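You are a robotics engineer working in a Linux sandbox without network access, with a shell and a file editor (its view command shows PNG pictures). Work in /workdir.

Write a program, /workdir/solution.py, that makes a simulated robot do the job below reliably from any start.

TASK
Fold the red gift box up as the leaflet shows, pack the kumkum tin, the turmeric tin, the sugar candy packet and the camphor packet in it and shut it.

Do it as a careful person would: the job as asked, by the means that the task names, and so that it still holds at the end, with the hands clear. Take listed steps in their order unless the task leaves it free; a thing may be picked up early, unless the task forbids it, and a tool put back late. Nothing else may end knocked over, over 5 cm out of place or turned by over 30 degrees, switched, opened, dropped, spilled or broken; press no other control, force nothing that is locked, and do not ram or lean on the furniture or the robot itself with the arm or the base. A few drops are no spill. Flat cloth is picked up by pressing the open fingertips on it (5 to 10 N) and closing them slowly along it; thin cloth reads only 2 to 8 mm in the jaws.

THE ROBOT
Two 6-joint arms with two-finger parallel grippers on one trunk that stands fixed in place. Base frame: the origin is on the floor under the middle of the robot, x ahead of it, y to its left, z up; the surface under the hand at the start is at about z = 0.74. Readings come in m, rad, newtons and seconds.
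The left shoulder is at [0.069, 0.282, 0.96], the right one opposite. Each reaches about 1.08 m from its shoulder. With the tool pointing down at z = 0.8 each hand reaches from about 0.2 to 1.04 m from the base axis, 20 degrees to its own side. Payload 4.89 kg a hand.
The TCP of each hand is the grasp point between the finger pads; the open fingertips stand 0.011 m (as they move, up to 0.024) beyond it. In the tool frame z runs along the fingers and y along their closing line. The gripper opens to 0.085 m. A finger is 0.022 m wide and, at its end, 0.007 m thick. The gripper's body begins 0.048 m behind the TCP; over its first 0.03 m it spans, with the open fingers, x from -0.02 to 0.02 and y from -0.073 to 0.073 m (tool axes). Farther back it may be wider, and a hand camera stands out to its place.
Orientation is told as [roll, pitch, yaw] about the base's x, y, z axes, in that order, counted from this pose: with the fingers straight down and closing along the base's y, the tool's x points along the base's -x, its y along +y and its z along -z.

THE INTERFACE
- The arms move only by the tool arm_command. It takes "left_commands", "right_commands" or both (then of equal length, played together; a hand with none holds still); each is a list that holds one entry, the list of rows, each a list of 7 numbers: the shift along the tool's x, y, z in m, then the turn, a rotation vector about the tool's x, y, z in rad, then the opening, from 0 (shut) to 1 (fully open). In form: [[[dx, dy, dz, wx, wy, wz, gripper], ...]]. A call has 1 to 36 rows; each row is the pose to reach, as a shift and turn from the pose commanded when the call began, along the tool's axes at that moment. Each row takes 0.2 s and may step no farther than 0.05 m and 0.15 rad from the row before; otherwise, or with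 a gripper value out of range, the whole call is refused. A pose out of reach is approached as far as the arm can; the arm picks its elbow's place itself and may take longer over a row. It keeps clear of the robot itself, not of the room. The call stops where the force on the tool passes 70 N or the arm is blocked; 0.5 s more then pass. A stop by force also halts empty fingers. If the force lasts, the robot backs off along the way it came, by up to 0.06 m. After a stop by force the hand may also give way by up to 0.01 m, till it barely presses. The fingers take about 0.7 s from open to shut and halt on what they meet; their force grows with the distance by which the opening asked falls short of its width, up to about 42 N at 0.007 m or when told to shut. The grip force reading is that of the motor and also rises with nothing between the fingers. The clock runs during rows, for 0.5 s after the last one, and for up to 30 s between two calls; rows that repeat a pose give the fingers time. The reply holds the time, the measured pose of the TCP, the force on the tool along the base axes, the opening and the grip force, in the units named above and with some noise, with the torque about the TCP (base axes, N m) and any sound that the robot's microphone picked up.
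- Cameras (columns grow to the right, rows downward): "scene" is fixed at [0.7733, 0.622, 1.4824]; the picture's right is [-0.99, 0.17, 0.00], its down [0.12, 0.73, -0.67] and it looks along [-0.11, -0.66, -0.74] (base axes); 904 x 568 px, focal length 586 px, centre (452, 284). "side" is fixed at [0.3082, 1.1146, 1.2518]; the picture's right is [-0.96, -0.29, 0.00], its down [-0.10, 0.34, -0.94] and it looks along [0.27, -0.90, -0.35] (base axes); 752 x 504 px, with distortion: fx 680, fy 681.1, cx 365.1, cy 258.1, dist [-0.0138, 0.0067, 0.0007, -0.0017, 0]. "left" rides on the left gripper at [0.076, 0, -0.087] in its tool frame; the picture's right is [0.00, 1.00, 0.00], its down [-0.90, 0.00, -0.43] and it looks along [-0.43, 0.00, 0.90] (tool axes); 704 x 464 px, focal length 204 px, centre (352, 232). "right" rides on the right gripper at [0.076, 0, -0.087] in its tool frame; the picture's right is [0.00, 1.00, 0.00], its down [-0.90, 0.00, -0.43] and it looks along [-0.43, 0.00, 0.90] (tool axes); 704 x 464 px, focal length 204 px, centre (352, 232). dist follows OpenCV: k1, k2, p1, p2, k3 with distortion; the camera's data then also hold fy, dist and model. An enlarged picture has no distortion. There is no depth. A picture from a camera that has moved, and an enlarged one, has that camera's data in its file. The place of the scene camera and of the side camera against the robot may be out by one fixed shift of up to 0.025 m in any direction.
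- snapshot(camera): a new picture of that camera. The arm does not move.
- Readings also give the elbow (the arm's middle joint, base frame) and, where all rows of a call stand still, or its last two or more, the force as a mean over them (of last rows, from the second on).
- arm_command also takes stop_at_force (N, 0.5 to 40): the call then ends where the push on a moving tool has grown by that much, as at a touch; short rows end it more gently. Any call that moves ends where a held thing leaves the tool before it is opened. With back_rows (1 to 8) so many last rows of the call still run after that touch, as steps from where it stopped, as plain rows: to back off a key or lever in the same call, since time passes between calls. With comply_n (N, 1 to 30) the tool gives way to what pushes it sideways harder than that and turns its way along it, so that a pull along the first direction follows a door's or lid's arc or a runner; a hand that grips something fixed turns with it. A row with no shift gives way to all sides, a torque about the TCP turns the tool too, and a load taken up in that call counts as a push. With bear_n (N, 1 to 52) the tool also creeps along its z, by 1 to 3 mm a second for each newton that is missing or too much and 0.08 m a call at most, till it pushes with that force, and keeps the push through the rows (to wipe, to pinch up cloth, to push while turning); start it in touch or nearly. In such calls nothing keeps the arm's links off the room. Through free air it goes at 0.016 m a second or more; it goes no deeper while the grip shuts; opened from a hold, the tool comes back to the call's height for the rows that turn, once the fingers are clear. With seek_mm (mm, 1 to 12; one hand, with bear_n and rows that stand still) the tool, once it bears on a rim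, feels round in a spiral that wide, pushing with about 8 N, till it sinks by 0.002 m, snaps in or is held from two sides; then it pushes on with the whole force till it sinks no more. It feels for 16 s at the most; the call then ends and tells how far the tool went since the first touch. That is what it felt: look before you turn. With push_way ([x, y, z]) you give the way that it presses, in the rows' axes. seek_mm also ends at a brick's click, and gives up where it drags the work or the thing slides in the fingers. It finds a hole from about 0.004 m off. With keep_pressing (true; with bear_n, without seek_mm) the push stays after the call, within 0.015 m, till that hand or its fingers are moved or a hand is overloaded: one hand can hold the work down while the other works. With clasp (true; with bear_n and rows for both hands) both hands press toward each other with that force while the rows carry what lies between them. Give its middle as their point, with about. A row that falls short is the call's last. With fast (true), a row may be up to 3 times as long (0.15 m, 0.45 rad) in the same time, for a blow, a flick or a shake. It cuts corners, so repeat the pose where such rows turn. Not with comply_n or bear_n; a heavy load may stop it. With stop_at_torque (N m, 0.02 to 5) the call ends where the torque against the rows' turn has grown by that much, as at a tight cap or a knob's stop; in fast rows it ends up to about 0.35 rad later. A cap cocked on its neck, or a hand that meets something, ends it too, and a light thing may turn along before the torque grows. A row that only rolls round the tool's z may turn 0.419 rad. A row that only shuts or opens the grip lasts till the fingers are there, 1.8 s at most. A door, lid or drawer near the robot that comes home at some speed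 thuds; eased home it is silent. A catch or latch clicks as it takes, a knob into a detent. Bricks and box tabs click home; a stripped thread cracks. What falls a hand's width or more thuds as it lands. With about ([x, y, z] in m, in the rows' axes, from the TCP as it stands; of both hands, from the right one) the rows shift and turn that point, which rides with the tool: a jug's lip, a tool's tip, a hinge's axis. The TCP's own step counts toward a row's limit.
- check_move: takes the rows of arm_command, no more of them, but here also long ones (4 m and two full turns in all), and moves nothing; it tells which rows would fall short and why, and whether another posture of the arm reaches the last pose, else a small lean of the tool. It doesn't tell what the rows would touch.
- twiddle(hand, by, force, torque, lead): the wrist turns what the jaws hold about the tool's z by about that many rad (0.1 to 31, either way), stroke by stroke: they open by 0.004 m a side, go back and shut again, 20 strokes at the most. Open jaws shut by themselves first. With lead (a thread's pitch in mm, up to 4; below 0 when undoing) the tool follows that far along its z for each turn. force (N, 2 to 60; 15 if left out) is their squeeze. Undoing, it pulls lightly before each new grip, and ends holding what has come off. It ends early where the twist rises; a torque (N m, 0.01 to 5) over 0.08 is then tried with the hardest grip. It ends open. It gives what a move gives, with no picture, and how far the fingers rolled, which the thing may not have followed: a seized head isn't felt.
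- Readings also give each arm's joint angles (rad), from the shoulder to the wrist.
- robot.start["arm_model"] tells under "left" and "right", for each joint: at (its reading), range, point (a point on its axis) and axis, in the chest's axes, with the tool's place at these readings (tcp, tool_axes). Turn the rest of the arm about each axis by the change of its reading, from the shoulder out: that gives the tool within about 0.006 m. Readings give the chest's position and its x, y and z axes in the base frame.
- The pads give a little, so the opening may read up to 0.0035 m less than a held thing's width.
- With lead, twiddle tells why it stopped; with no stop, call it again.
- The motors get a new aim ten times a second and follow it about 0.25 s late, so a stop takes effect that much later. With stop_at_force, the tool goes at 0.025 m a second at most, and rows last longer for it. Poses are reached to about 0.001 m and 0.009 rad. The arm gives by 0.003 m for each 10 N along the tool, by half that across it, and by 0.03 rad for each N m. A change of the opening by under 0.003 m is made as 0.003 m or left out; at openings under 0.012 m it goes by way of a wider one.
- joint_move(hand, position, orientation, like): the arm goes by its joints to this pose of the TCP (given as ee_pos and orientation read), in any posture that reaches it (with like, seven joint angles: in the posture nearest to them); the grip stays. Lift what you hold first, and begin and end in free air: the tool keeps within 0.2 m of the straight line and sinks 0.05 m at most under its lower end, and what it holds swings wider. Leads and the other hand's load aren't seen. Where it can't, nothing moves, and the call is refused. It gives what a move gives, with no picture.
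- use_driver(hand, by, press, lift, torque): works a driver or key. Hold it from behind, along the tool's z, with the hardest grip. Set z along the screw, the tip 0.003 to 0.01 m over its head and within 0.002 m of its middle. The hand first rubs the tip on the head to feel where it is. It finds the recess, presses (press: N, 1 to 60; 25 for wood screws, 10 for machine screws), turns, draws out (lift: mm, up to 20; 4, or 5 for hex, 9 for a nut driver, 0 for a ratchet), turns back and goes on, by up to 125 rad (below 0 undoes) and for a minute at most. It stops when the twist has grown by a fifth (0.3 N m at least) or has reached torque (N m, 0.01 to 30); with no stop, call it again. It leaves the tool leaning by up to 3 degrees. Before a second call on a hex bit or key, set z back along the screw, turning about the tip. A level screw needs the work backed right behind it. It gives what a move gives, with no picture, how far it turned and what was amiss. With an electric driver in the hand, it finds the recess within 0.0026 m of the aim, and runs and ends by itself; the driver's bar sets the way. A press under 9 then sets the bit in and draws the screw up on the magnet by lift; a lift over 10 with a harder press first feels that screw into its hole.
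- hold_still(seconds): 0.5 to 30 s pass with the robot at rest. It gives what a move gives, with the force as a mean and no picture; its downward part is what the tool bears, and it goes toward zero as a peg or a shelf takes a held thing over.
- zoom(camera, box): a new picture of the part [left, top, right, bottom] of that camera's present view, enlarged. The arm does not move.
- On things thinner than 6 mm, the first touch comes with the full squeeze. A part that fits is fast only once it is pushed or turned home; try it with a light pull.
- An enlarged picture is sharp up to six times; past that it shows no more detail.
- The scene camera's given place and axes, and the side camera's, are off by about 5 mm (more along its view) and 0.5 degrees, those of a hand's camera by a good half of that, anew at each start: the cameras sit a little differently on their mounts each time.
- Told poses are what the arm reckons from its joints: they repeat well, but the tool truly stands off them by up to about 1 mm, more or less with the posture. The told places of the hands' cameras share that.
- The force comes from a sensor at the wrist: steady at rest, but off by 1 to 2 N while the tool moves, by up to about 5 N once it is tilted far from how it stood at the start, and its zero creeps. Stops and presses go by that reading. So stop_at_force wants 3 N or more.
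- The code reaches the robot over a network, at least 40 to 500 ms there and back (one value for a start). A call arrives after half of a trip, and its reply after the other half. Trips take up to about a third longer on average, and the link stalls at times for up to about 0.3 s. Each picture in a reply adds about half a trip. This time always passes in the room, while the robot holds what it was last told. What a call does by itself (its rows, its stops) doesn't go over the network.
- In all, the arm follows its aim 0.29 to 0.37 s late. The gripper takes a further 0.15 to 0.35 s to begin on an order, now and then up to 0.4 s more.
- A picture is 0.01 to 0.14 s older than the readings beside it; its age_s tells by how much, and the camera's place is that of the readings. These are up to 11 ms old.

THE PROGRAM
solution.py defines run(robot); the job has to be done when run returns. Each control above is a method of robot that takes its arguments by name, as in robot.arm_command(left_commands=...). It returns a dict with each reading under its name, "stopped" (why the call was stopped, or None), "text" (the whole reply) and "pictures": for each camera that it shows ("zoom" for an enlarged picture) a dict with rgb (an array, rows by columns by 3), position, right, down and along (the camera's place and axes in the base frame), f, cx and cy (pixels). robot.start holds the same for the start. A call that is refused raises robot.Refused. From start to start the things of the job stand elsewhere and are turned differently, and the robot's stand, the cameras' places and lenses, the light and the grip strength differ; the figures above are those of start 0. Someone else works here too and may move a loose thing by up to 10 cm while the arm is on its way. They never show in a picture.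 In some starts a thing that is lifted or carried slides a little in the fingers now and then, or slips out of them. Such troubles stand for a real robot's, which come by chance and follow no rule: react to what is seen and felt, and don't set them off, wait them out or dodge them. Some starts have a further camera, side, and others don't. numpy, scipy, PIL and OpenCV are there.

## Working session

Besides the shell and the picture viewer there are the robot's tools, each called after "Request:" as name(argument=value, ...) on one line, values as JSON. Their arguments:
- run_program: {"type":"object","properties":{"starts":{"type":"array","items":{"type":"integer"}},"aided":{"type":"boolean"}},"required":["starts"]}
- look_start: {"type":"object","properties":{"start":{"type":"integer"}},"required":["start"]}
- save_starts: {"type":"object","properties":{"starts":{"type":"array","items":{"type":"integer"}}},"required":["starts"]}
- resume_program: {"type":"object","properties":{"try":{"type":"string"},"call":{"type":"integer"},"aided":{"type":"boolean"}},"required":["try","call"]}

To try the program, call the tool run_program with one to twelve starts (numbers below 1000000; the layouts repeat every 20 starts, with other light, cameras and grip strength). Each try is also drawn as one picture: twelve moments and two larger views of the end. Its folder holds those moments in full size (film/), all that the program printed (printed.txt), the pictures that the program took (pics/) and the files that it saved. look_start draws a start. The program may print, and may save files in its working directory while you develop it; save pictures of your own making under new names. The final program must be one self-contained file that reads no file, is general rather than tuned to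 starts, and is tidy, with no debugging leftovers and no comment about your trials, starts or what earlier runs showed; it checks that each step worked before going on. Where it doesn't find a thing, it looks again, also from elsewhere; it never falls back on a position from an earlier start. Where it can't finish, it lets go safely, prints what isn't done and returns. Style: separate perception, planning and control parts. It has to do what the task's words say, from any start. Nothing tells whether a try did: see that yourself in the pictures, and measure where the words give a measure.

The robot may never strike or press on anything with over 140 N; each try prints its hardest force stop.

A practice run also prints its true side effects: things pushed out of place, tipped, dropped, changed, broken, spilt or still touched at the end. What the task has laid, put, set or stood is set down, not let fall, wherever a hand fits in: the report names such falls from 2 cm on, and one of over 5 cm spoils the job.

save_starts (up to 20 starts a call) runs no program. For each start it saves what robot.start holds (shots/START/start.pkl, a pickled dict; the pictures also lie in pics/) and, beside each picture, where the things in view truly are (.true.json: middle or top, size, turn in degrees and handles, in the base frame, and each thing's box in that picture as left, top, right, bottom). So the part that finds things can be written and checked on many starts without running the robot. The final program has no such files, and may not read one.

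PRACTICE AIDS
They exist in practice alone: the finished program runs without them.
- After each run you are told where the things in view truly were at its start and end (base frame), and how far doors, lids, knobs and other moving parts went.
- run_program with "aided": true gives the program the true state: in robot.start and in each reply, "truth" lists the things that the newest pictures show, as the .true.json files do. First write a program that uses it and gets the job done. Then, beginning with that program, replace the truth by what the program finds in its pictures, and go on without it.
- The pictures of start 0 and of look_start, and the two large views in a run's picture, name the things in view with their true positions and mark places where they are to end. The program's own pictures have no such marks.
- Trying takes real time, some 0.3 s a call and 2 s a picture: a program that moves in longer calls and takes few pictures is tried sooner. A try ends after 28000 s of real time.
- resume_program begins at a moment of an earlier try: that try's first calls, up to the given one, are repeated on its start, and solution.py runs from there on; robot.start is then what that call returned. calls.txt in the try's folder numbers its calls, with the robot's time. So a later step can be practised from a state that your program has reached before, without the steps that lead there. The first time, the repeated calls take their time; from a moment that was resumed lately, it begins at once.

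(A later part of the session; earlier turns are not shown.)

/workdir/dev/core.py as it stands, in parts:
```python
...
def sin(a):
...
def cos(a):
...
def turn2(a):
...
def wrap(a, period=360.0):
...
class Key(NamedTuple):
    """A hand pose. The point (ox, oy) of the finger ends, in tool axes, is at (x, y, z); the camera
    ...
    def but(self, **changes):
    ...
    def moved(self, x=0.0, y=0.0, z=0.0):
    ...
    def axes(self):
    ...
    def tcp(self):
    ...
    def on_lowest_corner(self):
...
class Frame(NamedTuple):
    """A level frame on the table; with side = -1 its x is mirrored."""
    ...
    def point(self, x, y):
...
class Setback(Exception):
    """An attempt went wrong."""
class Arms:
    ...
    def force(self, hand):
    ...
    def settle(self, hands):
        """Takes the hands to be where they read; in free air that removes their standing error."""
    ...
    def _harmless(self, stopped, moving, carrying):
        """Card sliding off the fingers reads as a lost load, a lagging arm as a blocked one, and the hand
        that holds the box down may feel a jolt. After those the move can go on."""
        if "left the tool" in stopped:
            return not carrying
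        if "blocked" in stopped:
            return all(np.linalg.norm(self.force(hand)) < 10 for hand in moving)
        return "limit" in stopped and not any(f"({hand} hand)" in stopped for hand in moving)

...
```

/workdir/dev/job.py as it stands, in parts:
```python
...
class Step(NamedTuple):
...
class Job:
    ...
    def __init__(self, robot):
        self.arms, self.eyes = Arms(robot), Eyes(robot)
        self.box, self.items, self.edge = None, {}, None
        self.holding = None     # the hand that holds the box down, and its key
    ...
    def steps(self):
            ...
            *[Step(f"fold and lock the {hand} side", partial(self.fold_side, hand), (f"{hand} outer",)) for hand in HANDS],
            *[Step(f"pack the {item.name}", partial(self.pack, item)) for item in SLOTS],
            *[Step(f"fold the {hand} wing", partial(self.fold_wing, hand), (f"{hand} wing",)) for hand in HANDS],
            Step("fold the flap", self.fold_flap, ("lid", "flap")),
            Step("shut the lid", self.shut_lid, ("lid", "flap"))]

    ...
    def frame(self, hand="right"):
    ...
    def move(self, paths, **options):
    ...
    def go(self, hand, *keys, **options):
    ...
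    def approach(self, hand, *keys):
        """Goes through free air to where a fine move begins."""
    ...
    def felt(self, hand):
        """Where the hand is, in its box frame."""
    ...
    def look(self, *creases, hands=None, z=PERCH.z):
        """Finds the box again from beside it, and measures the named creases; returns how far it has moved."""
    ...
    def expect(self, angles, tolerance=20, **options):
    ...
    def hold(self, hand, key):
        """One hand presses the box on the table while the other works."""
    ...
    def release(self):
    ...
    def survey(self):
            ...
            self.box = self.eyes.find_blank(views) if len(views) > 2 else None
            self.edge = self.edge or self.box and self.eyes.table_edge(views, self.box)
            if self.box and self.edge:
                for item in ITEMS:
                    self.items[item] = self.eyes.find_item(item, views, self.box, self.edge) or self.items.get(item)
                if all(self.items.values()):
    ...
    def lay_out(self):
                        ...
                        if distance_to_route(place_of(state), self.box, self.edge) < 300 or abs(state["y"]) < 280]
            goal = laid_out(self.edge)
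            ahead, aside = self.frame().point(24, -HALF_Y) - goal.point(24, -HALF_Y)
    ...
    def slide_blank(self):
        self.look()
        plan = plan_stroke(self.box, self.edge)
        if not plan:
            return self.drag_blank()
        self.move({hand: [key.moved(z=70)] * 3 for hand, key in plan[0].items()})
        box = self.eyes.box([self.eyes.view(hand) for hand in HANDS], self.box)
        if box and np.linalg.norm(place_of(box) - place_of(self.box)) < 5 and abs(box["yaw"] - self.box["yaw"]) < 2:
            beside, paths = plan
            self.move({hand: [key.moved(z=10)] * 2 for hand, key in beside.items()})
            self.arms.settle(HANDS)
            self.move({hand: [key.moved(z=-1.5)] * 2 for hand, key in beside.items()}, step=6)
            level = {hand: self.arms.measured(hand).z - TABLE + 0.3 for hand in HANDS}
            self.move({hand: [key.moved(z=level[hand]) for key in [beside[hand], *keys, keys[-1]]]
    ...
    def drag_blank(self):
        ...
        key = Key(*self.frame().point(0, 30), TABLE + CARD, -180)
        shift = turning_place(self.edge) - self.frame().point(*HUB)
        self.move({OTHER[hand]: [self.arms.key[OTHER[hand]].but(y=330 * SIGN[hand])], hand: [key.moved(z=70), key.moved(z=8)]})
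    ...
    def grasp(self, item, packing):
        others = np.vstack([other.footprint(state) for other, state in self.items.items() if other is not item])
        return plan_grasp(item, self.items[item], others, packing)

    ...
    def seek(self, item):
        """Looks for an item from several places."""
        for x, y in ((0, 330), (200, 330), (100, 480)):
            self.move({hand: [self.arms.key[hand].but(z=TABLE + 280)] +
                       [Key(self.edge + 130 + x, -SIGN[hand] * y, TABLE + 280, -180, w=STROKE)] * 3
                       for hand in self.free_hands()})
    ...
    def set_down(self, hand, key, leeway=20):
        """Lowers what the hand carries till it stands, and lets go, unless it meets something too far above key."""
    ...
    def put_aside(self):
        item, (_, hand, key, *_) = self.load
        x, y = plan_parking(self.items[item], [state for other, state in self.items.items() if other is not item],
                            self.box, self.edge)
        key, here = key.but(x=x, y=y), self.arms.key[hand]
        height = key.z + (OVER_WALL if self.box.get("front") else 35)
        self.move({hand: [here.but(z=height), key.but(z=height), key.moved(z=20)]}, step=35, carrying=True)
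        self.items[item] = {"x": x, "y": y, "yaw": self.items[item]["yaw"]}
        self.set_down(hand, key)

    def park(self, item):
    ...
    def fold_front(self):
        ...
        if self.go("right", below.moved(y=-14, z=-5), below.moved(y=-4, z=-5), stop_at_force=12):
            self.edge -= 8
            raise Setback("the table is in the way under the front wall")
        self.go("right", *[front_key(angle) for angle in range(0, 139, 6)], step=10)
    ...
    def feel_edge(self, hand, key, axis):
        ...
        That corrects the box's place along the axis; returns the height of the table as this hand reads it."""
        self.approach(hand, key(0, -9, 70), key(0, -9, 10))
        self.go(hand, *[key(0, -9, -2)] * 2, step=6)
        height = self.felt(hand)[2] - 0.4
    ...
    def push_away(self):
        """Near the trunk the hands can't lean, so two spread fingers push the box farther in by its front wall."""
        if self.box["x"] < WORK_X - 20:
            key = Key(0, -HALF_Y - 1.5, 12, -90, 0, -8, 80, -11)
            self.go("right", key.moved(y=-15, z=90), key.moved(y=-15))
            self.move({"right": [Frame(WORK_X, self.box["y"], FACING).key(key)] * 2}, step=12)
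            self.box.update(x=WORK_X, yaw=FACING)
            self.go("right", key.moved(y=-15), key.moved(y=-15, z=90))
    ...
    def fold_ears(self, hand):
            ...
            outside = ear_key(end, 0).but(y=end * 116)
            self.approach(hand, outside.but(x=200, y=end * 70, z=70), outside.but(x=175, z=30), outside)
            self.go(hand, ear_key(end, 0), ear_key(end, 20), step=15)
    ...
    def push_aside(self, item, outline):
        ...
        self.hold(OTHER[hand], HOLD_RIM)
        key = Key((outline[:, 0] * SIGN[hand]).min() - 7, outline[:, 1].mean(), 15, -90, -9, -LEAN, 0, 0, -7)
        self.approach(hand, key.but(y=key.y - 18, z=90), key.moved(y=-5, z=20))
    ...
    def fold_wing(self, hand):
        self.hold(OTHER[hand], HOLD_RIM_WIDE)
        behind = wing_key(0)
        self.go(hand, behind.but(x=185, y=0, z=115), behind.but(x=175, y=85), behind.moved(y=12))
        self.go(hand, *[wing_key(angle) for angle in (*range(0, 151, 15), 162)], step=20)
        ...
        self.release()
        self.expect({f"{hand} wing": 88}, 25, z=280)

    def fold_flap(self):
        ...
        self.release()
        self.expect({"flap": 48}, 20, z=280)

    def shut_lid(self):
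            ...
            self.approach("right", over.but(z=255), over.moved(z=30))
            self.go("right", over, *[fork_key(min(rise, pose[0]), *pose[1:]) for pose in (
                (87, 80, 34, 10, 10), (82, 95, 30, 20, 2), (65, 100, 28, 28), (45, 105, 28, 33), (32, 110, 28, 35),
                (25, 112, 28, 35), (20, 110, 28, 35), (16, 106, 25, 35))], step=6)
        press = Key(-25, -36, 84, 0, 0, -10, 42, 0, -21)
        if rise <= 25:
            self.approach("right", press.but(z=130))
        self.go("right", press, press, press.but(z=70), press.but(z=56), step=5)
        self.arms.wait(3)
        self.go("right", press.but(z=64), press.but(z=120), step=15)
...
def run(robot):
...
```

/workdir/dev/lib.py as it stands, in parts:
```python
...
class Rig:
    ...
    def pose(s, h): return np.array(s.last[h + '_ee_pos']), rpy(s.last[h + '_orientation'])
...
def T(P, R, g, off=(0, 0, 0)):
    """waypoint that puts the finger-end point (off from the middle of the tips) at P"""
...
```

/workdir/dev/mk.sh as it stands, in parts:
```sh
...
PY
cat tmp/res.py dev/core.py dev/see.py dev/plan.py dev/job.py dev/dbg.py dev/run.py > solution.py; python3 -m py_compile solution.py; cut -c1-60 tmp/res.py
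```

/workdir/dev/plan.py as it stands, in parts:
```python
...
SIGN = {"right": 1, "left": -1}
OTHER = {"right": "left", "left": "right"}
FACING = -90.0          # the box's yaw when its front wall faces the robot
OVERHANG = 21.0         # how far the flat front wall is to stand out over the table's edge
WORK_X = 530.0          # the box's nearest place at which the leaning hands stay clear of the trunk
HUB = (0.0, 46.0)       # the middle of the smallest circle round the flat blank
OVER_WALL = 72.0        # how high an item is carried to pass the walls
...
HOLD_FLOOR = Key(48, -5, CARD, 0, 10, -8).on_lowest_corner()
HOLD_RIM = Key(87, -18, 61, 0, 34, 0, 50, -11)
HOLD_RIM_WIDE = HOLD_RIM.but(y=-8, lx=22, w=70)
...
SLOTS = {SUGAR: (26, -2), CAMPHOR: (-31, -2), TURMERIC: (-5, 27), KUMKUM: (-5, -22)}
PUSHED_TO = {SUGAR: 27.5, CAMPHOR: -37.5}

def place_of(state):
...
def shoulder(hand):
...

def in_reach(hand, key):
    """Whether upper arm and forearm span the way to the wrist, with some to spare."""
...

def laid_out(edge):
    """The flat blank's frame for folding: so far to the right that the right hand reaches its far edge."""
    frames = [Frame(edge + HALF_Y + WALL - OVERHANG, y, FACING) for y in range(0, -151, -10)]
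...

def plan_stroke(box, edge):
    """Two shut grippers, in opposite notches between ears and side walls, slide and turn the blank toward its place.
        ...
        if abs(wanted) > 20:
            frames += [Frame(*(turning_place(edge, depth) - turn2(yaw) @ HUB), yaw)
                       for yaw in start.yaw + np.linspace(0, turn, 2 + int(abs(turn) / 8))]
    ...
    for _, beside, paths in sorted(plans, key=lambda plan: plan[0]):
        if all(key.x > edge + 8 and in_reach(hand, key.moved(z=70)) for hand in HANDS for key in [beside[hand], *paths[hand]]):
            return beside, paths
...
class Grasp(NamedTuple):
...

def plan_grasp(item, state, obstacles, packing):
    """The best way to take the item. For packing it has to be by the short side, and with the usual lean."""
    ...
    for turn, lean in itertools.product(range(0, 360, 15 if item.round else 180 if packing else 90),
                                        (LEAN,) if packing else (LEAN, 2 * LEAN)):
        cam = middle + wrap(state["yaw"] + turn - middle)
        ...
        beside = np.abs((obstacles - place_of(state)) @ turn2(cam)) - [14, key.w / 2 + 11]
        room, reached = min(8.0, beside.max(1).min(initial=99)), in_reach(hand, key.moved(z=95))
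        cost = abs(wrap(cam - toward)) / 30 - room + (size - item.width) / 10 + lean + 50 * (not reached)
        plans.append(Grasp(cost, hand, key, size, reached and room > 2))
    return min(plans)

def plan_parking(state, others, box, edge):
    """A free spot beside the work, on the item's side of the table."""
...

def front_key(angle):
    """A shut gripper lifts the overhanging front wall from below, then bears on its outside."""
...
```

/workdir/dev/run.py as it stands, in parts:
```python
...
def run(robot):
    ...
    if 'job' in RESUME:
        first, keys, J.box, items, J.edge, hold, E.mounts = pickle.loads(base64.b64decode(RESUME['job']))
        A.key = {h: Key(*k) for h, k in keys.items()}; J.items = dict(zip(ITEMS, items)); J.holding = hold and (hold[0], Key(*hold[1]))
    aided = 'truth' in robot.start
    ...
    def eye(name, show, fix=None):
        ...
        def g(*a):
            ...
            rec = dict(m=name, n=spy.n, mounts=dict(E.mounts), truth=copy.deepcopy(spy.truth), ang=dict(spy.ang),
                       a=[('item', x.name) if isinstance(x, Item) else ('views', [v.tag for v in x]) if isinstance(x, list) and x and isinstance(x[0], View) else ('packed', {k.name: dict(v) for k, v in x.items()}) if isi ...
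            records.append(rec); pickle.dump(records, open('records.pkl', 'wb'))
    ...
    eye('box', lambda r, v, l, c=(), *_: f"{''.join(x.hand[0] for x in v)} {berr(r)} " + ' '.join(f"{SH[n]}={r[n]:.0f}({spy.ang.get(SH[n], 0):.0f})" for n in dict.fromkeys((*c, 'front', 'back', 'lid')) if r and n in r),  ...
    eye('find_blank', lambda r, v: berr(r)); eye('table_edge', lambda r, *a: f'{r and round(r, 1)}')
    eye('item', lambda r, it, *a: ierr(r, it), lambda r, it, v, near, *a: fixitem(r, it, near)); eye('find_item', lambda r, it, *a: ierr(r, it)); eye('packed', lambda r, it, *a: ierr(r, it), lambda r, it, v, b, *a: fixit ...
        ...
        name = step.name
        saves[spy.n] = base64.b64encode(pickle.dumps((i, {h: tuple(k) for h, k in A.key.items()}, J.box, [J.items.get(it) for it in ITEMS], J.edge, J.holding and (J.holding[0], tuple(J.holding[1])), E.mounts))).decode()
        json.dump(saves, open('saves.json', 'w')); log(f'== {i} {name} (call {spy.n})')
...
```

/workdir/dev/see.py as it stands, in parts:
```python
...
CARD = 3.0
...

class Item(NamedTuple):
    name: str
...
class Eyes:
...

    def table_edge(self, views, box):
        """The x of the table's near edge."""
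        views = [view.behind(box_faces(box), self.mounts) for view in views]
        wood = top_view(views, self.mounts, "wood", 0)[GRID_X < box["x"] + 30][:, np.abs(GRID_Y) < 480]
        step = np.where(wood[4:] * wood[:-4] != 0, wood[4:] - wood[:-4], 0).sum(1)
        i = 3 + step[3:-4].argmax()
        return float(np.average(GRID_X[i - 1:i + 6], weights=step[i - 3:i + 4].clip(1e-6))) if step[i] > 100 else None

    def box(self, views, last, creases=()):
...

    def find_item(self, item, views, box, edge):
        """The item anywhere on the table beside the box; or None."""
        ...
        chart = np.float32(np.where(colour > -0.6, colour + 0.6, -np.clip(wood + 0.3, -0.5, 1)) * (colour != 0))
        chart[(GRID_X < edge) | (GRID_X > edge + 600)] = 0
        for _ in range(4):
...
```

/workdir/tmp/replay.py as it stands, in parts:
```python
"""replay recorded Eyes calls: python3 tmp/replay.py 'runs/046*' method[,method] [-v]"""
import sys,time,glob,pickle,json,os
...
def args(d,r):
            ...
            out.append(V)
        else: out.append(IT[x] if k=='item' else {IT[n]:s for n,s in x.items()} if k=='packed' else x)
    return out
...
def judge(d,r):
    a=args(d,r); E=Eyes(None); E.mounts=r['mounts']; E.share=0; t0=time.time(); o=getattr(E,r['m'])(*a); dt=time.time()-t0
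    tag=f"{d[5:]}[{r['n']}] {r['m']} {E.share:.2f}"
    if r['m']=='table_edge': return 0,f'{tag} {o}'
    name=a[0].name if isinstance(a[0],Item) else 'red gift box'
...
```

```bash
cd /workdir; for d in runs/04[78]*; do echo "# $d"; sed -n '/== 1 /,/== 2 /p' $d/log.txt | grep -E 'move.* [rl]:\[[^]]* -?[0-4]\.[0-9]? *\].* [rl]:\[[^]]* -?[0-4]\.[0-9]? *\]' | sed -E 's/ w0.0\/[0-9]+//g; s/  +/ /g' | cut -c1-150; done
```

```text
# runs/047_start1
 [39] move 64s r:[154.9 -79. 1.7] e3.2 F[-0.8 -0.2 7.8] l:[-154.8 79.6 0.9] e2.5 F[0.2 2.6 5.9] 
 [41] move 76s r:[-208.6 -152.4 2.2] e0.6 F[ 0.9 -0. -0.5] l:[-228.2 171.6 1.9] e0.7 F[ 0.8 1.1 -0.3] red(484,-71,742,-57,0) 
 [53] move 91s r:[154.9 -79.2 1.4] e2.9 F[-0.1 -2. 8.2] l:[-155.1 78.7 0.9] e2.4 F[-0.7 0.7 6.3] 
 [54] move 98s r:[ -10.6 -156.2 4.2] e2.9 F[1.8 4.2 7.3] l:[-180.4 117.9 1.1] e0.6 F[ 0.5 1.2 -0.6] red(424,-17,742,-84,0) 
 [66] move 113s r:[154.9 -79. 1.2] e2.7 F[ 1.1 -1.3 9.1] l:[-154.9 78.9 0.9] e2.4 F[-1.3 -1.1 7.4] 
 [67] move 115s r:[120.2 -90.9 1.5] e1.6 F[ 5.6 -1. 0.8] l:[-157. 82.6 0.9] e1.6 F[-3.7 3.4 0.2] red(416,0,742,-90,0) 
# runs/047_start12
 [39] move 60s r:[-159.6 -73.9 0.8] e2.3 F[-1.5 1. 6.9] l:[160.1 73.7 0.4] e1.9 F[-0.4 1.7 5.4] 
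 [41] move 70s r:[-194.3 99.2 0.8] e1.0 F[-3.3 0.4 3.5] l:[ 37.6 -138. 1.1] e2.6 F[ 2.8 -3. 1. ] red(697,-45,742,-5,0) 
 [53] move 84s r:[155. -79. 0.8] e2.3 F[-1.3 -1.6 3.8] l:[-154.6 78.5 0.5] e2.1 F[-0.6 0.8 5.6] 
 [55] move 96s r:[-143.1 -114.5 1. ] e1.7 F[-0.2 -2.9 0.7] l:[-28.2 191.4 0.4] e1.7 F[1.5 2.9 1.1] red(616,0,742,-90,0) 
# runs/047_start19
 [50] move 87s r:[155.3 79.3 2.2] e3.7 F[ 0.3 -0.8 7.9] l:[-155.4 -79.3 1.1] e2.6 F[-1.7 -1. 7.4] 
 [51] move 90s r:[108.6 25.8 2.2] e2.0 F[6.7 3.2 0.5] l:[-203.5 -72.2 1.1] e1.6 F[-5.1 -1.7 1.4] red(516,-1,742,-90,0) 
# runs/047_start2
 [39] move 53s r:[155. 79. 0.8] e2.3 F[ 0.6 -1.1 6.3] l:[-155.4 -79.8 1. ] e2.6 F[-2.2 -0.7 7.8] 
 [40] move 56s r:[151.1 102.4 1.3] e2.5 F[3.6 3.5 0.7] l:[ -92.3 -117.5 1.1] e1.7 F[-4.5 -2.7 1.2] red(515,0,742,-90,0) 
# runs/047_start3
 [50] move 65s r:[155.2 78.1 1.2] e2.8 F[ 0.2 -1.3 5.5] l:[-155. -78.7 1. ] e2.5 F[ 0.8 -0.3 7.8] 
 [51] move 70s r:[144.4 79.3 1.3] e1.0 F[ 2.7 2.7 -0.2] l:[ -76.2 -160.3 1.2] e1.4 F[-3.2 -2.2 0.8] red(564,0,742,-89,0) 
# runs/047_start4
# runs/047_start7
 [61] move 82s r:[155. 78.7 0.8] e2.3 F[ 1.1 -1.1 7.4] l:[-154.9 -79.2 1. ] e2.5 F[ 0.1 -0.1 6.9] 
 [63] move 93s r:[ 0.9 29.7 0.9] e0.4 F[-0.1 0.4 -0.5] l:[-105.2 -274.7 4. ] e3.1 F[-3.1 1.1 7.6] red(470,20,741,-95,0) 
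 [75] move 104s r:[155.3 78.4 0.7] e2.3 F[ 0.6 -1.1 5.5] l:[-155.6 -79.2 0.9] e2.5 F[-0.8 -2.5 9.7] 
 [76] move 106s r:[163. 84.3 1. ] e2.4 F[4. 2.9 0.4] l:[-117.8 -85.7 1.2] e1.9 F[-5.3 -2.2 1.9] red(466,0,742,-90,0) 
# runs/047_start9
 [61] move 78s r:[-160. 73.9 0.7] e2.2 F[0.4 1.3 5.2] l:[160.1 -73.6 0.7] e2.2 F[ 2.2 -0.2 6.4] 
 [62] move 85s r:[-82.3 -72.9 0.8] e1.3 F[-3.7 -2.3 0.2] l:[171.6 140.8 1.3] e2.0 F[3.9 2.3 0.2] red(576,46,742,-175,0) 
 [74] move 97s r:[155.1 79.5 0.6] e2.1 F[1.4 0.6 7.5] l:[-154.2 -79.6 0.7] e2.4 F[ 0.3 -0.2 3.6] 
 [76] move 108s r:[ 56.2 188.4 0.7] e1.0 F[-1.7 3.2 2.2] l:[ 171.3 -117.2 2.2] e2.0 F[ 0.5 -2.5 0.2] red(466,0,742,-89,0) lfe=1
# runs/048_start1
 [67] move 113s r:[155.6 -78.7 1.7] e3.3 F[-0.4 -1.3 6.6] l:[-155. 79.6 0.9] e2.5 F[1.3 3.1 4.3] 
 [69] move 124s r:[-207.8 -152.6 2.1] e1.1 F[ 1.6 0.6 -0.5] l:[-227.4 172. 3.5] e2.4 F[1.5 1.9 4.2] red(466,-16,742,-74,0) 
 [81] move 139s r:[155.4 -78.7 1.4] e2.9 F[ 0.2 -2.7 8.5] l:[-155.7 79. 0.9] e2.5 F[-0.5 0.5 5.3] 
 [82] move 143s r:[ 95.2 -152.2 1.6] e1.5 F[ 4.7 -1.9 0.8] l:[-149.7 64.5 1.8] e2.1 F[-3.7 4.3 -0.4] red(418,0,742,-90,0) 
# runs/048_start12
 [50] move 80s r:[-159.2 -73.9 0.9] e2.5 F[-0.3 0.9 4.9] l:[160.5 73.9 0.6] e2.1 F[-0.1 1.7 5.4] 
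 [52] move 89s r:[-194.5 100.1 0.9] e1.5 F[-4.4 2.5 2.3] l:[ 37.1 -137.2 0.7] e1.7 F[ 4.1 -3.7 -0.2] red(696,-46,742,-5,0) 
 [64] move 104s r:[154.6 -78.7 0.8] e2.3 F[-1.4 -0.9 4.6] l:[-155. 78.8 0.5] e2.0 F[-0.1 0.5 4.2] 
 [66] move 116s r:[-133.5 -222.2 1. ] e0.8 F[-1.2 -3.2 0.9] l:[-16.5 82.5 1.4] e2.2 F[1. 4.4 0.1] red(617,-109,742,-91,0) lbe=1
# runs/048_start19
 [50] move 90s r:[154.4 78.8 2.2] e3.7 F[-0.5 -0.9 8.9] l:[-154.8 -79.1 1.2] e2.7 F[-1.3 -0.9 7.7] 
 [51] move 93s r:[108.6 25.6 2.2] e1.9 F[4.7 2.8 0.5] l:[-203.5 -70.9 1. ] e1.3 F[-3.1 -1.3 1.3] red(517,-1,742,-90,0) 
# runs/048_start4
 [39] move 66s r:[155.7 77.9 1.2] e3.0 F[1.5 0.3 9.9] l:[-155.2 -78.8 0.9] e2.4 F[ 0.5 -0.7 4.7] 
 [40] move 72s r:[ 14. 168.1 1.2] e0.0 F[-0.1 0.3 -0.4] l:[ -98.9 -145.3 3.9] e0.0 F[-0.4 0.2 0.5] red(510,21,742,-108,0) STOP stopped in row 26 (righ
 [55] move 99s r:[154.3 79.1 1.1] e2.7 F[ 0.1 -0.2 5.8] l:[-155. -78.4 0.7] e2.3 F[ 0.1 -0.5 6.6] 
 [56] move 104s r:[167.9 30.9 1.3] e2.1 F[2.9 2.5 0.8] l:[ -68.1 -194.9 0.9] e1.2 F[-4.7 -0.5 4.1] red(418,0,742,-90,0) 
# runs/048_start5
 [47] move 69s r:[155.4 79.1 1.1] e2.6 F[1.9 0.1 8.6] l:[-154.6 -79. 1.9] e3.4 F[ 1.2 -1.3 6.2] 
 [49] move 80s r:[ 61.6 186.7 0.9] e0.9 F[-0.6 0.2 -0.2] l:[ 165.5 -119.6 4.2] e2.4 F[-3.7 0.2 7.4] red(585,24,742,-105,0) 
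 [61] move 92s r:[154.3 79.1 0.9] e0.0 F[0.4 0. 1.3] l:[-155.3 -78.8 1.7] e0.0 F[ 0.6 -0.4 1.2] STOP stopped in row 3 (left hand): the force on the to
 [76] move 113s r:[154.3 79.1 1.1] e2.7 F[ 1.1 -0.4 6.4] l:[-154.6 -79.2 1.5] e3.0 F[ 1. -1.6 7.1] 
 [77] move 116s r:[154.6 98.6 1.1] e1.8 F[3.7 3.2 0.8] l:[ -91.2 -117.4 1.8] e1.7 F[-4.1 -3.8 0.3] red(565,0,741,-90,0) 
# runs/048_start6
 [39] move 57s r:[154.7 -79.4 1. ] e2.5 F[-2.1 -1.4 7.1] l:[-154.7 79.2 1.4] e2.9 F[-0.6 -1.3 6.8] 
 [40] move 63s r:[ 104.9 -147. 1.2] e1.3 F[ 3.1 -2.7 0.8] l:[-108.7 99.5 1.8] e1.1 F[-2.1 3.1 -0.1] red(564,0,742,-91,0) 
# runs/048_start8
 [50] move 85s r:[155. 78.9 1.1] e2.6 F[ 1.2 -1.7 7.5] l:[-155.4 -79.1 -0. ] e1.5 F[-0.1 -0.9 2.9] 
 [51] move 90s r:[193.4 13.1 1.3] e1.3 F[3.5 2.8 0.4] l:[ -54. -199.6 -0. ] e1.2 F[-3.8 -2.3 0.5] red(564,0,742,-90,0) 
# runs/048_start9
 [50] move 70s r:[-159.8 73.5 0.9] e2.4 F[0.6 1.3 6. ] l:[159.7 -74.1 0.8] e2.3 F[ 0.4 -0. 5.1] 
 [51] move 77s r:[-82.5 -73.6 1. ] e1.6 F[-2.8 -1.6 0.1] l:[171.6 139.4 0.9] e1.3 F[2.6 1.3 1.4] red(576,46,742,-175,0) 
 [63] move 89s r:[154.6 78.8 0.8] e2.3 F[1.7 1. 5.4] l:[-154.7 -78.1 0.6] e2.3 F[0.6 2. 3.4] 
 [65] move 99s r:[ 54.3 189.6 1.3] e2.5 F[-1.7 5.6 -0.1] l:[ 170.8 -114.7 0.7] e0.2 F[-0.4 -4.8 4.1] red(467,-1,742,-89,0) 
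```

```bash
cd /workdir; cp -r dev dev_048; python3 - <<'E'
import re
def sub(path, pairs):
    s=open(path).read()
    for a,b in pairs:
        assert s.count(a)==1,(path,a,s.count(a)); s=s.replace(a,b)
    open(path,'w').write(s)
sub('dev/core.py',[
('''        """Card sliding off the fingers reads as a lost load, a lagging arm as a blocked one, and the hand
        that holds the box down may feel a jolt. After those the move can go on."""
        if "left the tool" in stopped:
            return not carrying
        if "blocked" in stopped:
            return all(np.linalg.norm(self.force(hand)) < 10 for hand in moving)
''','''        """Card sliding off the fingers reads as a lost load, and the hand that holds the box down may feel a jolt.
        After those the move can go on."""
        if "left the tool" in stopped:
            return not carrying
'''),
])
sub('dev/see.py',[
('''class Item(NamedTuple):''','''class Table(NamedTuple):
    """The x of the table's near edge, and the y of its right end, where it stands against a wall."""
    edge: float
    end: float


class Item(NamedTuple):'''),
('''    def table_edge(self, views, box):
        """The x of the table's near edge."""
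        views = [view.behind(box_faces(box), self.mounts) for view in views]
        wood = top_view(views, self.mounts, "wood", 0)[GRID_X < box["x"] + 30][:, np.abs(GRID_Y) < 480]
        step = np.where(wood[4:] * wood[:-4] != 0, wood[4:] - wood[:-4], 0).sum(1)
        i = 3 + step[3:-4].argmax()
        return float(np.average(GRID_X[i - 1:i + 6], weights=step[i - 3:i + 4].clip(1e-6))) if step[i] > 100 else None
''','''    def table(self, views, box):
        """Where the wood of the table ends; or None."""
        views = [view.behind(box_faces(box), self.mounts) for view in views]
        wood = top_view(views, self.mounts, "wood", 0)
        near = wood[GRID_X < box["x"] + 30][:, np.abs(GRID_Y) < 480]
        step = np.where(near[4:] * near[:-4] != 0, near[4:] - near[:-4], 0).sum(1)
        i = 3 + step[3:-4].argmax()
        edge = float(np.average(GRID_X[i - 1:i + 6], weights=step[i - 3:i + 4].clip(1e-6)))
        across = wood[np.abs(GRID_X - edge - 200) < 180][:, GRID_Y < -450].sum(0)
        return Table(edge, float(GRID_Y[np.cumsum(across).argmin()])) if step[i] > 100 else None
'''),
('def find_item(self, item, views, box, edge):','def find_item(self, item, views, box, table):'),
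('chart[(GRID_X < edge) | (GRID_X > edge + 600)] = 0','chart[(GRID_X < table.edge) | (GRID_X > table.edge + 600) | (GRID_Y[:, None] < table.end).T] = 0'.replace('(GRID_X < table.edge) | (GRID_X > table.edge + 600) | (GRID_Y[:, None] < table.end).T','(np.abs(GRID_X[:, None] - table.edge - 300) > 300) | (GRID_Y < table.end)')),
])
s=open('dev/plan.py').read()
a=s.index('def in_reach'); b=s.index('def plan_stroke')
s=s[:a]+'''def strain(hand, key, table):
    """By how much the forearm's end would be too far from the shoulder, too near it, or too near the wall."""
    tool = key.axes()[:, 2]
    wrist = key.tcp() - 242 * tool - [*shoulder(hand), 960]
    heading = math.degrees(math.atan2(wrist[1], wrist[0]) - SIGN[hand] * math.asin(134 / max(np.hypot(*wrist[:2]), 134)))
    aside = np.array([-sin(heading), cos(heading), 0])
    link = np.cross(tool, aside)
    forearm = wrist - 100 * link / np.linalg.norm(link) - 134 * SIGN[hand] * aside
    span = np.linalg.norm(forearm)
    return max(0.0, span - 800, 180 - span, table.end + 70 - shoulder(hand)[1] - forearm[1])


def work_place(table):
    """Where the box is finished: so far from the trunk and from the wall that the hands can lean in from both sides."""
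    return np.array([max(530.0, table.edge + HALF_Y + WALL - OVERHANG), max(0.0, table.end + 600)])


def laid_out(table):
    """The flat blank's frame for folding: so far to the right that the right hand reaches its far edge."""
    frames = [Frame(table.edge + HALF_Y + WALL - OVERHANG, y, FACING) for y in np.arange(work_place(table)[1], -151, -10)]
    return min(frames, key=lambda frame: strain("right", frame.key(back_edge_key(0, -9, 70)), table))


def turning_place(table, depth=205.0):
    return np.array([table.edge + depth, 0.0])


def distance_to_route(points, box, table):
    """How far points are from the way that the blank's hub goes."""
    stations = [Frame(box["x"], box["y"], box["yaw"]).point(*HUB), turning_place(table),
                laid_out(table).point(*HUB), work_place(table)]
    route = np.linspace(stations, np.roll(stations, 1, 0), 12).reshape(-1, 2)
    return np.linalg.norm(np.asarray(points)[..., None, :] - route, axis=-1).min(-1)


'''+s[b:]
a=s.index('def plan_parking'); b=s.index('def front_key')
s=s[:a]+'''def plan_parking(grasp, others, box, table):
    """The key that sets a held item down on a free spot beside the work, turned so that it is easy to take again."""
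    lean = math.hypot(grasp.key.lx, grasp.key.ly)
    keys = [grasp.key.but(x=table.edge + x, y=-SIGN[grasp.hand] * y, cam=-180, lx=-lean, ly=0)
            for x in range(70, 361, 15) for y in range(330, 481, 15)]
    spots = np.array([key[:2] for key in keys])
    crowd = np.linalg.norm(spots[:, None] - np.reshape([place_of(other) for other in others], (-1, 2)), axis=-1)
    cost = (np.linalg.norm(spots - grasp.key[:2], axis=1) + 20 * np.maximum(120 - crowd, 0).sum(1)
            + 20 * np.maximum(335 - distance_to_route(spots, box, table), 0)
            + [100 * strain(grasp.hand, key, table) for key in keys])
    return keys[cost.argmin()]


'''+s[b:]
open('dev/plan.py','w').write(s)
sub('dev/plan.py',[
("WORK_X = 530.0          # the box's nearest place at which the leaning hands stay clear of the trunk\n",""),
('HOLD_RIM = Key(','HOLD_MIDDLE = Key(20, -12, CARD, -90, 10, -8).on_lowest_corner()\nHOLD_RIM = Key('),
('PUSHED_TO = {SUGAR: 27.5, CAMPHOR: -37.5}','PUSHED_TO = {SUGAR: 26.0, CAMPHOR: -35.0}'),
('def plan_stroke(box, edge):','def plan_stroke(box, table):'),
('laid_out(edge)\n    wanted','laid_out(table)\n    wanted'),
('turning_place(edge, depth) - turn2','turning_place(table, depth) - turn2'),
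('''        if all(key.x > edge + 8 and in_reach(hand, key.moved(z=70)) for hand in HANDS for key in [beside[hand], *paths[hand]]):''',
 '''        if all(key.x > table.edge + 8 and not strain(hand, key.moved(z=70), table)
               for hand in HANDS for key in [beside[hand], *paths[hand]]):'''),
('def plan_grasp(item, state, obstacles, packing):','def plan_grasp(item, state, obstacles, table, packing):'),
('(LEAN,) if packing else (LEAN, 2 * LEAN)','(LEAN,) if packing else (LEAN, 2 * LEAN, 3 * LEAN)'),
('''        room, reached = min(8.0, beside.max(1).min(initial=99)), in_reach(hand, key.moved(z=95))
        cost = abs(wrap(cam - toward)) / 30 - room + (size - item.width) / 10 + lean + 50 * (not reached)
        plans.append(Grasp(cost, hand, key, size, reached and room > 2))''',
'''        room, short = min(8.0, beside.max(1).min(initial=99)), strain(hand, key.moved(z=95), table)
        cost = abs(wrap(cam - toward)) / 30 - room + (size - item.width) / 10 + lean + 50 * (short > 0) + short
        plans.append(Grasp(cost, hand, key, size, not short and room > 2))'''),
])
s=open('dev/job.py').read()
s=s.replace('self.box, self.edge)','self.box, self.table)').replace('laid_out(self.edge)','laid_out(self.table)').replace('turning_place(self.edge)','turning_place(self.table)')
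open('dev/job.py','w').write(s)
sub('dev/job.py',[
('self.box, self.items, self.edge = None','self.box, self.items, self.table = None'),
('''            *[Step(f"pack the {item.name}", partial(self.pack, item)) for item in SLOTS],
            *[Step(f"fold the {hand} wing", partial(self.fold_wing, hand), (f"{hand} wing",)) for hand in HANDS],
''','''            *[Step(f"fold the {hand} wing", partial(self.fold_wing, hand), (f"{hand} wing",)) for hand in HANDS],
            *[Step(f"pack the {item.name}", partial(self.pack, item)) for item in SLOTS],
'''),
('''            self.edge = self.edge or self.box and self.eyes.table_edge(views, self.box)
            if self.box and self.edge:''','''            self.table = self.table or self.box and self.eyes.table(views, self.box)
            if self.box and self.table:'''),
('''            self.move({hand: [key.moved(z=10)] * 2 for hand, key in beside.items()})
            self.arms.settle(HANDS)
            self.move({hand: [key.moved(z=-1.5)] * 2 for hand, key in beside.items()}, step=6)
''','''            self.move({hand: [key.moved(z=8)] * 2 for hand, key in beside.items()})
            self.arms.settle(HANDS)
            self.move({hand: [key.moved(z=-1.5)] * 2 for hand, key in beside.items()}, step=2)
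'''),
('plan_grasp(item, self.items[item], others, packing)','plan_grasp(item, self.items[item], others, self.table, packing)'),
('''        for x, y in ((0, 330), (200, 330), (100, 480)):''','''        for x, y in ((130, 340), (330, 340), (230, 220)):'''),
('Key(self.edge + 130 + x,','Key(self.table.edge + x,'),
('''        item, (_, hand, key, *_) = self.load
        x, y = plan_parking(self.items[item], [state for other, state in self.items.items() if other is not item],
                            self.box, self.table)
        key, here = key.but(x=x, y=y), self.arms.key[hand]
        height = key.z + (OVER_WALL if self.box.get("front") else 35)
        self.move({hand: [here.but(z=height), key.but(z=height), key.moved(z=20)]}, step=35, carrying=True)
        self.items[item] = {"x": x, "y": y, "yaw": self.items[item]["yaw"]}
        self.set_down(hand, key)
''','''        item, grasp = self.load
        key = plan_parking(grasp, [state for other, state in self.items.items() if other is not item], self.box, self.table)
        height = key.z + (OVER_WALL if self.box.get("front") else 35)
        self.move({grasp.hand: [self.arms.key[grasp.hand].but(z=height), key.but(z=height), key.moved(z=20)]},
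                  step=35, carrying=True)
        self.items[item] = {"x": key.x, "y": key.y, "yaw": self.items[item]["yaw"] + key.cam - grasp.key.cam}
        self.set_down(grasp.hand, key)
'''),
('            self.edge -= 8\n','            self.table = self.table._replace(edge=self.table.edge - 8)\n'),
('''        self.approach(hand, key(0, -9, 70), key(0, -9, 10))
        self.go(hand, *[key(0, -9, -2)] * 2, step=6)''','''        self.approach(hand, key(0, -9, 70), key(0, -9, 8))
        self.go(hand, *[key(0, -9, -2)] * 2, step=2)'''),
('''        """Near the trunk the hands can't lean, so two spread fingers push the box farther in by its front wall."""
        if self.box["x"] < WORK_X - 20:
''','''        """Two spread fingers push the box away from the trunk, and a fingertip on its floor draws it away from the wall."""
        x, y = work_place(self.table)
        if self.box["x"] < x - 20:
'''),
('''Frame(WORK_X, self.box["y"], FACING)''','''Frame(x, self.box["y"], FACING)'''),
('self.box.update(x=WORK_X, yaw=FACING)','self.box.update(x=x, yaw=FACING)'),
('''            self.look()
            if self.box["x"] < WORK_X - 20:
                raise Setback("the box hasn't moved")
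''','''            self.look()
        if self.box["y"] < y - 15:
            self.hold("left", HOLD_MIDDLE.but(y=0))
            self.move({"left": [self.arms.key["left"].moved(y=y - self.box["y"])]}, step=12)
            self.box.update(y=y)
            self.release()
            self.look()
        if self.box["x"] < x - 20 or self.box["y"] < y - 15:
            raise Setback("the box hasn't come to its place")
'''),
('outside.but(x=200, y=end * 70, z=70)','outside.but(x=175, y=end * 70, z=70)'),
('15, -90, -9, -LEAN, 0, 0, -7)','15, -90, -9, -LEAN, 0, 0, -11.5)'),
('''        self.hold(OTHER[hand], HOLD_RIM_WIDE)
        behind = wing_key(0)
        self.go(hand, behind.but(x=185,''','''        self.hold(OTHER[hand], HOLD_MIDDLE)
        behind = wing_key(0)
        self.go(hand, behind.but(x=175,'''),
('self.expect({f"{hand} wing": 88}, 25, z=280)','self.expect({f"{hand} wing": 88}, 25)'),
('self.expect({"flap": 48}, 20, z=280)','self.expect({"flap": 48}, 20)'),
('''            self.go("right", over, *[fork_key(min(rise, pose[0]), *pose[1:]) for pose in (
                (87, 80, 34, 10, 10), (82, 95, 30, 20, 2), (65, 100, 28, 28), (45, 105, 28, 33), (32, 110, 28, 35),
                (25, 112, 28, 35), (20, 110, 28, 35), (16, 106, 25, 35))], step=6)
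        press = Key(-25, -36, 84, 0, 0, -10, 42, 0, -21)
        if rise <= 25:
            self.approach("right", press.but(z=130))
        self.go("right", press, press, press.but(z=70), press.but(z=56), step=5)
''','''            if self.go("right", over, *[fork_key(min(rise, pose[0]), *pose[1:]) for pose in (
                    (87, 80, 34, 10, 10), (82, 95, 30, 20, 2), (65, 106, 28, 28), (45, 118, 28, 33), (32, 122, 28, 35),
                    (24, 120, 28, 35), (20, 113, 28, 35), (16, 106, 25, 35))], step=6, stop_at_force=15):
                raise Setback("the flap doesn't go in")
        press = Key(-25, -36, 84, 0, 0, -10, 42, 0, -21)
        if rise <= 25:
            self.approach("right", press.but(z=130))
        self.go("right", press, press, press.but(z=56), stop_at_force=15)
        if self.felt("right")[2] > 61:
            raise Setback("the lid doesn't go down")
'''),
])
sub('dev/run.py',[
('J.edge, hold, E.mounts = pickle','table, hold, E.mounts = pickle'),
("A.key = {h: Key(*k) for h, k in keys.items()};","J.table = Table(*table) if isinstance(table, tuple) else Table(table, -610); A.key = {h: Key(*k) for h, k in keys.items()};"),
("for it in ITEMS], J.edge, J.holding","for it in ITEMS], J.table and tuple(J.table), J.holding"),
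("eye('table_edge', lambda r, *a: f'{r and round(r, 1)}')","eye('table', lambda r, *a: f'{r and np.array(r)}')"),
("else ('raw', copy.deepcopy(x))","else ('table', tuple(x)) if isinstance(x, Table) else ('raw', copy.deepcopy(x))"),
])
sub('tmp/replay.py',[
("else: out.append(IT[x] if k=='item' else","elif k=='table' or r['m']=='find_item' and isinstance(x,float): out.append(Table(*x) if k=='table' else Table(x,-690))\n        else: out.append(IT[x] if k=='item' else"),
("o=getattr(E,r['m'])(*a)","o=getattr(E,r['m'].replace('table_edge','table'))(*a)"),
("if r['m']=='table_edge': return 0,","if r['m'].startswith('table'): return 50,"),
])
E
grep -n "edge\b" dev/job.py | grep -v '"""' ; python3 tmp/replay.py 'runs/04[78]*' table_edge
cat > tmp/t8.py <<'E'
import sys,time,glob; sys.path.insert(0,'/workdir/tmp')
from col import truth
for f in ('core','see','plan'): exec(open(f'/workdir/dev/{f}.py').read())
edges=[425,325,425,475,327,475,475,375,475,375,475,325,525,325,475,475,425,325,375,425]
END={0:-560,2:-560,6:-560,8:-560,9:-560,10:-560,13:-560,3:-610,4:-610,11:-610,12:-610,14:-610,15:-610,5:-660,7:-660,18:-660,19:-660,1:-690,16:-690,17:-690}
for n in range(20):
    tb=Table(edges[n],END[n]); T=truth(n); t=T['red gift box']; b={'x':t['centre'][0]*1000,'y':t['centre'][1]*1000,'yaw':t['yaw']}; o=f'{n} y={laid_out(tb).y:.0f}'; t0=time.time()
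    st={it:{'x':T[it.name]['centre'][0]*1000,'y':T[it.name]['centre'][1]*1000,'yaw':T[it.name]['yaw']} for it in ITEMS}
    G=lambda it,p: plan_grasp(it,st[it],np.vstack([i.footprint(s) for i,s in st.items() if i is not it]),tb,p)
    for k in range(8):
        bl=[it for it,s in st.items() if distance_to_route(place_of(s),b,tb)<300 or abs(s['y'])<280]
        if not bl: break
        it=min(bl,key=lambda i:G(i,False).cost); g=G(it,False); key=plan_parking(g,[s for i,s in st.items() if i is not it],b,tb)
        st[it]={'x':key.x,'y':key.y,'yaw':st[it]['yaw']+key.cam-g.key.cam}; o+=f" {it.name[0]}{'' if g.possible else '?'}/{-key.lx:.0f}>({key.x-tb.edge:.0f},{key.y:.0f})"
    o+=' |'+''.join(it.name[0]+'!' for it in ITEMS if not G(it,True).possible)
    for k in range(4):
        p=plan_stroke(b,tb)
        if not p:
            o+=' drag'; c=turning_place(tb)-turn2(b['yaw'])@HUB; b.update(x=c[0],y=c[1]); continue
        be,pa=p; tr=pa['left'][-1].cam-be['left'].cam; c=(np.array(pa['left'][-1][:2])+pa['right'][-1][:2])/2; b={'x':c[0],'y':c[1],'yaw':b['yaw']+tr}
        o+=f" turn {tr:.0f}"
        if abs(wrap(b['yaw']+90))<1 and abs(b['x']-edges[n]-90)<3: break
    print(o,'%.1fs'%(time.time()-t0))
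E
python3 tmp/t8.py
```

```text
28:            Step("move the box off the edge", self.push_away),
251:                       [Key(self.table.edge + x, -SIGN[hand] * y, TABLE + 280, -180, w=STROKE)] * 3
292:            self.table = self.table._replace(edge=self.table.edge - 8)
306:    def feel_edge(self, hand, key, axis):
315:            raise Setback("the blank's edge isn't where it was seen")
321:        height = self.feel_edge("right", back_edge_key, 1)
397:            height = self.feel_edge(hand, side_edge_key, 0)
499:        edge = flap_key(180 - self.box["back"] - self.box["lid"], 0, FLAP, -5, 6).moved(y=-1.5)
500:        self.go("right", edge.moved(z=40), edge.moved(z=4))
501:        self.go("right", *[edge.moved(z=-2.5)] * 2, step=3)
047_start1[6] table_edge 0.00 Table(edge=324.9997161117735, end=-690.0)
047_start12[6] table_edge 0.00 Table(edge=525.8662343774979, end=-612.0)
047_start19[6] table_edge 0.00 Table(edge=427.16961917350636, end=-660.0)
047_start2[6] table_edge 0.00 Table(edge=425.9250663198784, end=-690.0)
047_start3[6] table_edge 0.00 Table(edge=474.1722954119597, end=-609.0)
047_start4[6] table_edge 0.00 Table(edge=326.93547326550953, end=-609.0)
047_start7[6] table_edge 0.00 Table(edge=375.33556074070896, end=-663.0)
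047_start9[6] table_edge 0.00 Table(edge=375.60568483189115, end=-558.0)
048_start1[6] table_edge 0.00 Table(edge=325.20288013198547, end=-690.0)
048_start12[6] table_edge 0.00 Table(edge=525.9286443100077, end=-612.0)
048_start19[6] table_edge 0.00 Table(edge=427.15340584849406, end=-660.0)
048_start4[6] table_edge 0.00 Table(edge=326.97621119670964, end=-609.0)
048_start5[6] table_edge 0.00 Table(edge=474.2948202708558, end=-663.0)
048_start6[6] table_edge 0.00 Table(edge=473.8759480903879, end=-564.0)
048_start8[6] table_edge 0.00 Table(edge=473.251540055596, end=-567.0)
048_start9[6] table_edge 0.00 Table(edge=375.55110374696267, end=-558.0)
16 cases; error quantiles [50. 50. 50.] none 0
0 y=40 t/13>(355,420) k/13>(100,390) c/13>(190,-345) | turn 39 turn 84 0.1s
1 y=0 k/13>(145,345) t/13>(265,330) | turn -61 0.1s
2 y=40 k/13>(85,375) t/13>(355,330) c/13>(280,-330) | turn 17 0.1s
3 y=0 k/13>(265,330) t/13>(355,420) c/13>(280,-330) | turn 21 0.1s
4 y=0 k/13>(115,345) s/13>(100,-420) | turn 60 0.1s
5 y=0 k/13>(265,330) t/13>(85,345) | turn 83 0.1s
6 y=0 t/13>(265,345) k/13>(145,375) | turn -24 0.1s
7 y=0 k/13>(160,345) s/13>(85,-480) c/13>(265,-480) | turn 45 0.1s
8 y=0 k/13>(355,360) s/13>(280,-330) c/13>(160,-345) | turn 15 0.1s
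9 y=40 t/13>(355,330) s/13>(85,-330) c/13>(355,-330) | turn 64 turn 84 0.1s
10 y=0 t/13>(160,375) k/13>(295,360) s/13>(265,-330) c/13>(70,-330) | turn 62 0.1s
11 y=0 s/13>(325,-345) c/13>(205,-375) | turn 51 turn 84 0.1s
12 y=-110 t/13>(160,390) k/13>(355,330) c/13>(70,-435) | turn -70 turn -84 0.1s
13 y=40 t/13>(295,405) k/13>(115,390) c/13>(280,-345) | turn 71 0.1s
14 y=0 k/13>(175,345) s/13>(70,-345) c/13>(310,-330) | turn -26 turn -84 0.1s
15 y=0 k/13>(85,360) t/13>(310,405) c/13>(70,-345) | turn -36 0.1s
16 y=0 k/13>(295,330) t/13>(175,345) | turn 18 turn 84 0.1s
17 y=0 t/13>(325,330) k/13>(190,345) c/13>(310,-420) | turn -1 0.1s
18 y=0 k/13>(70,330) t/13>(265,330) | turn -14 0.1s
19 y=0 k/13>(70,345) t/13>(355,330) c/13>(340,-330) | turn -8 0.1s
```

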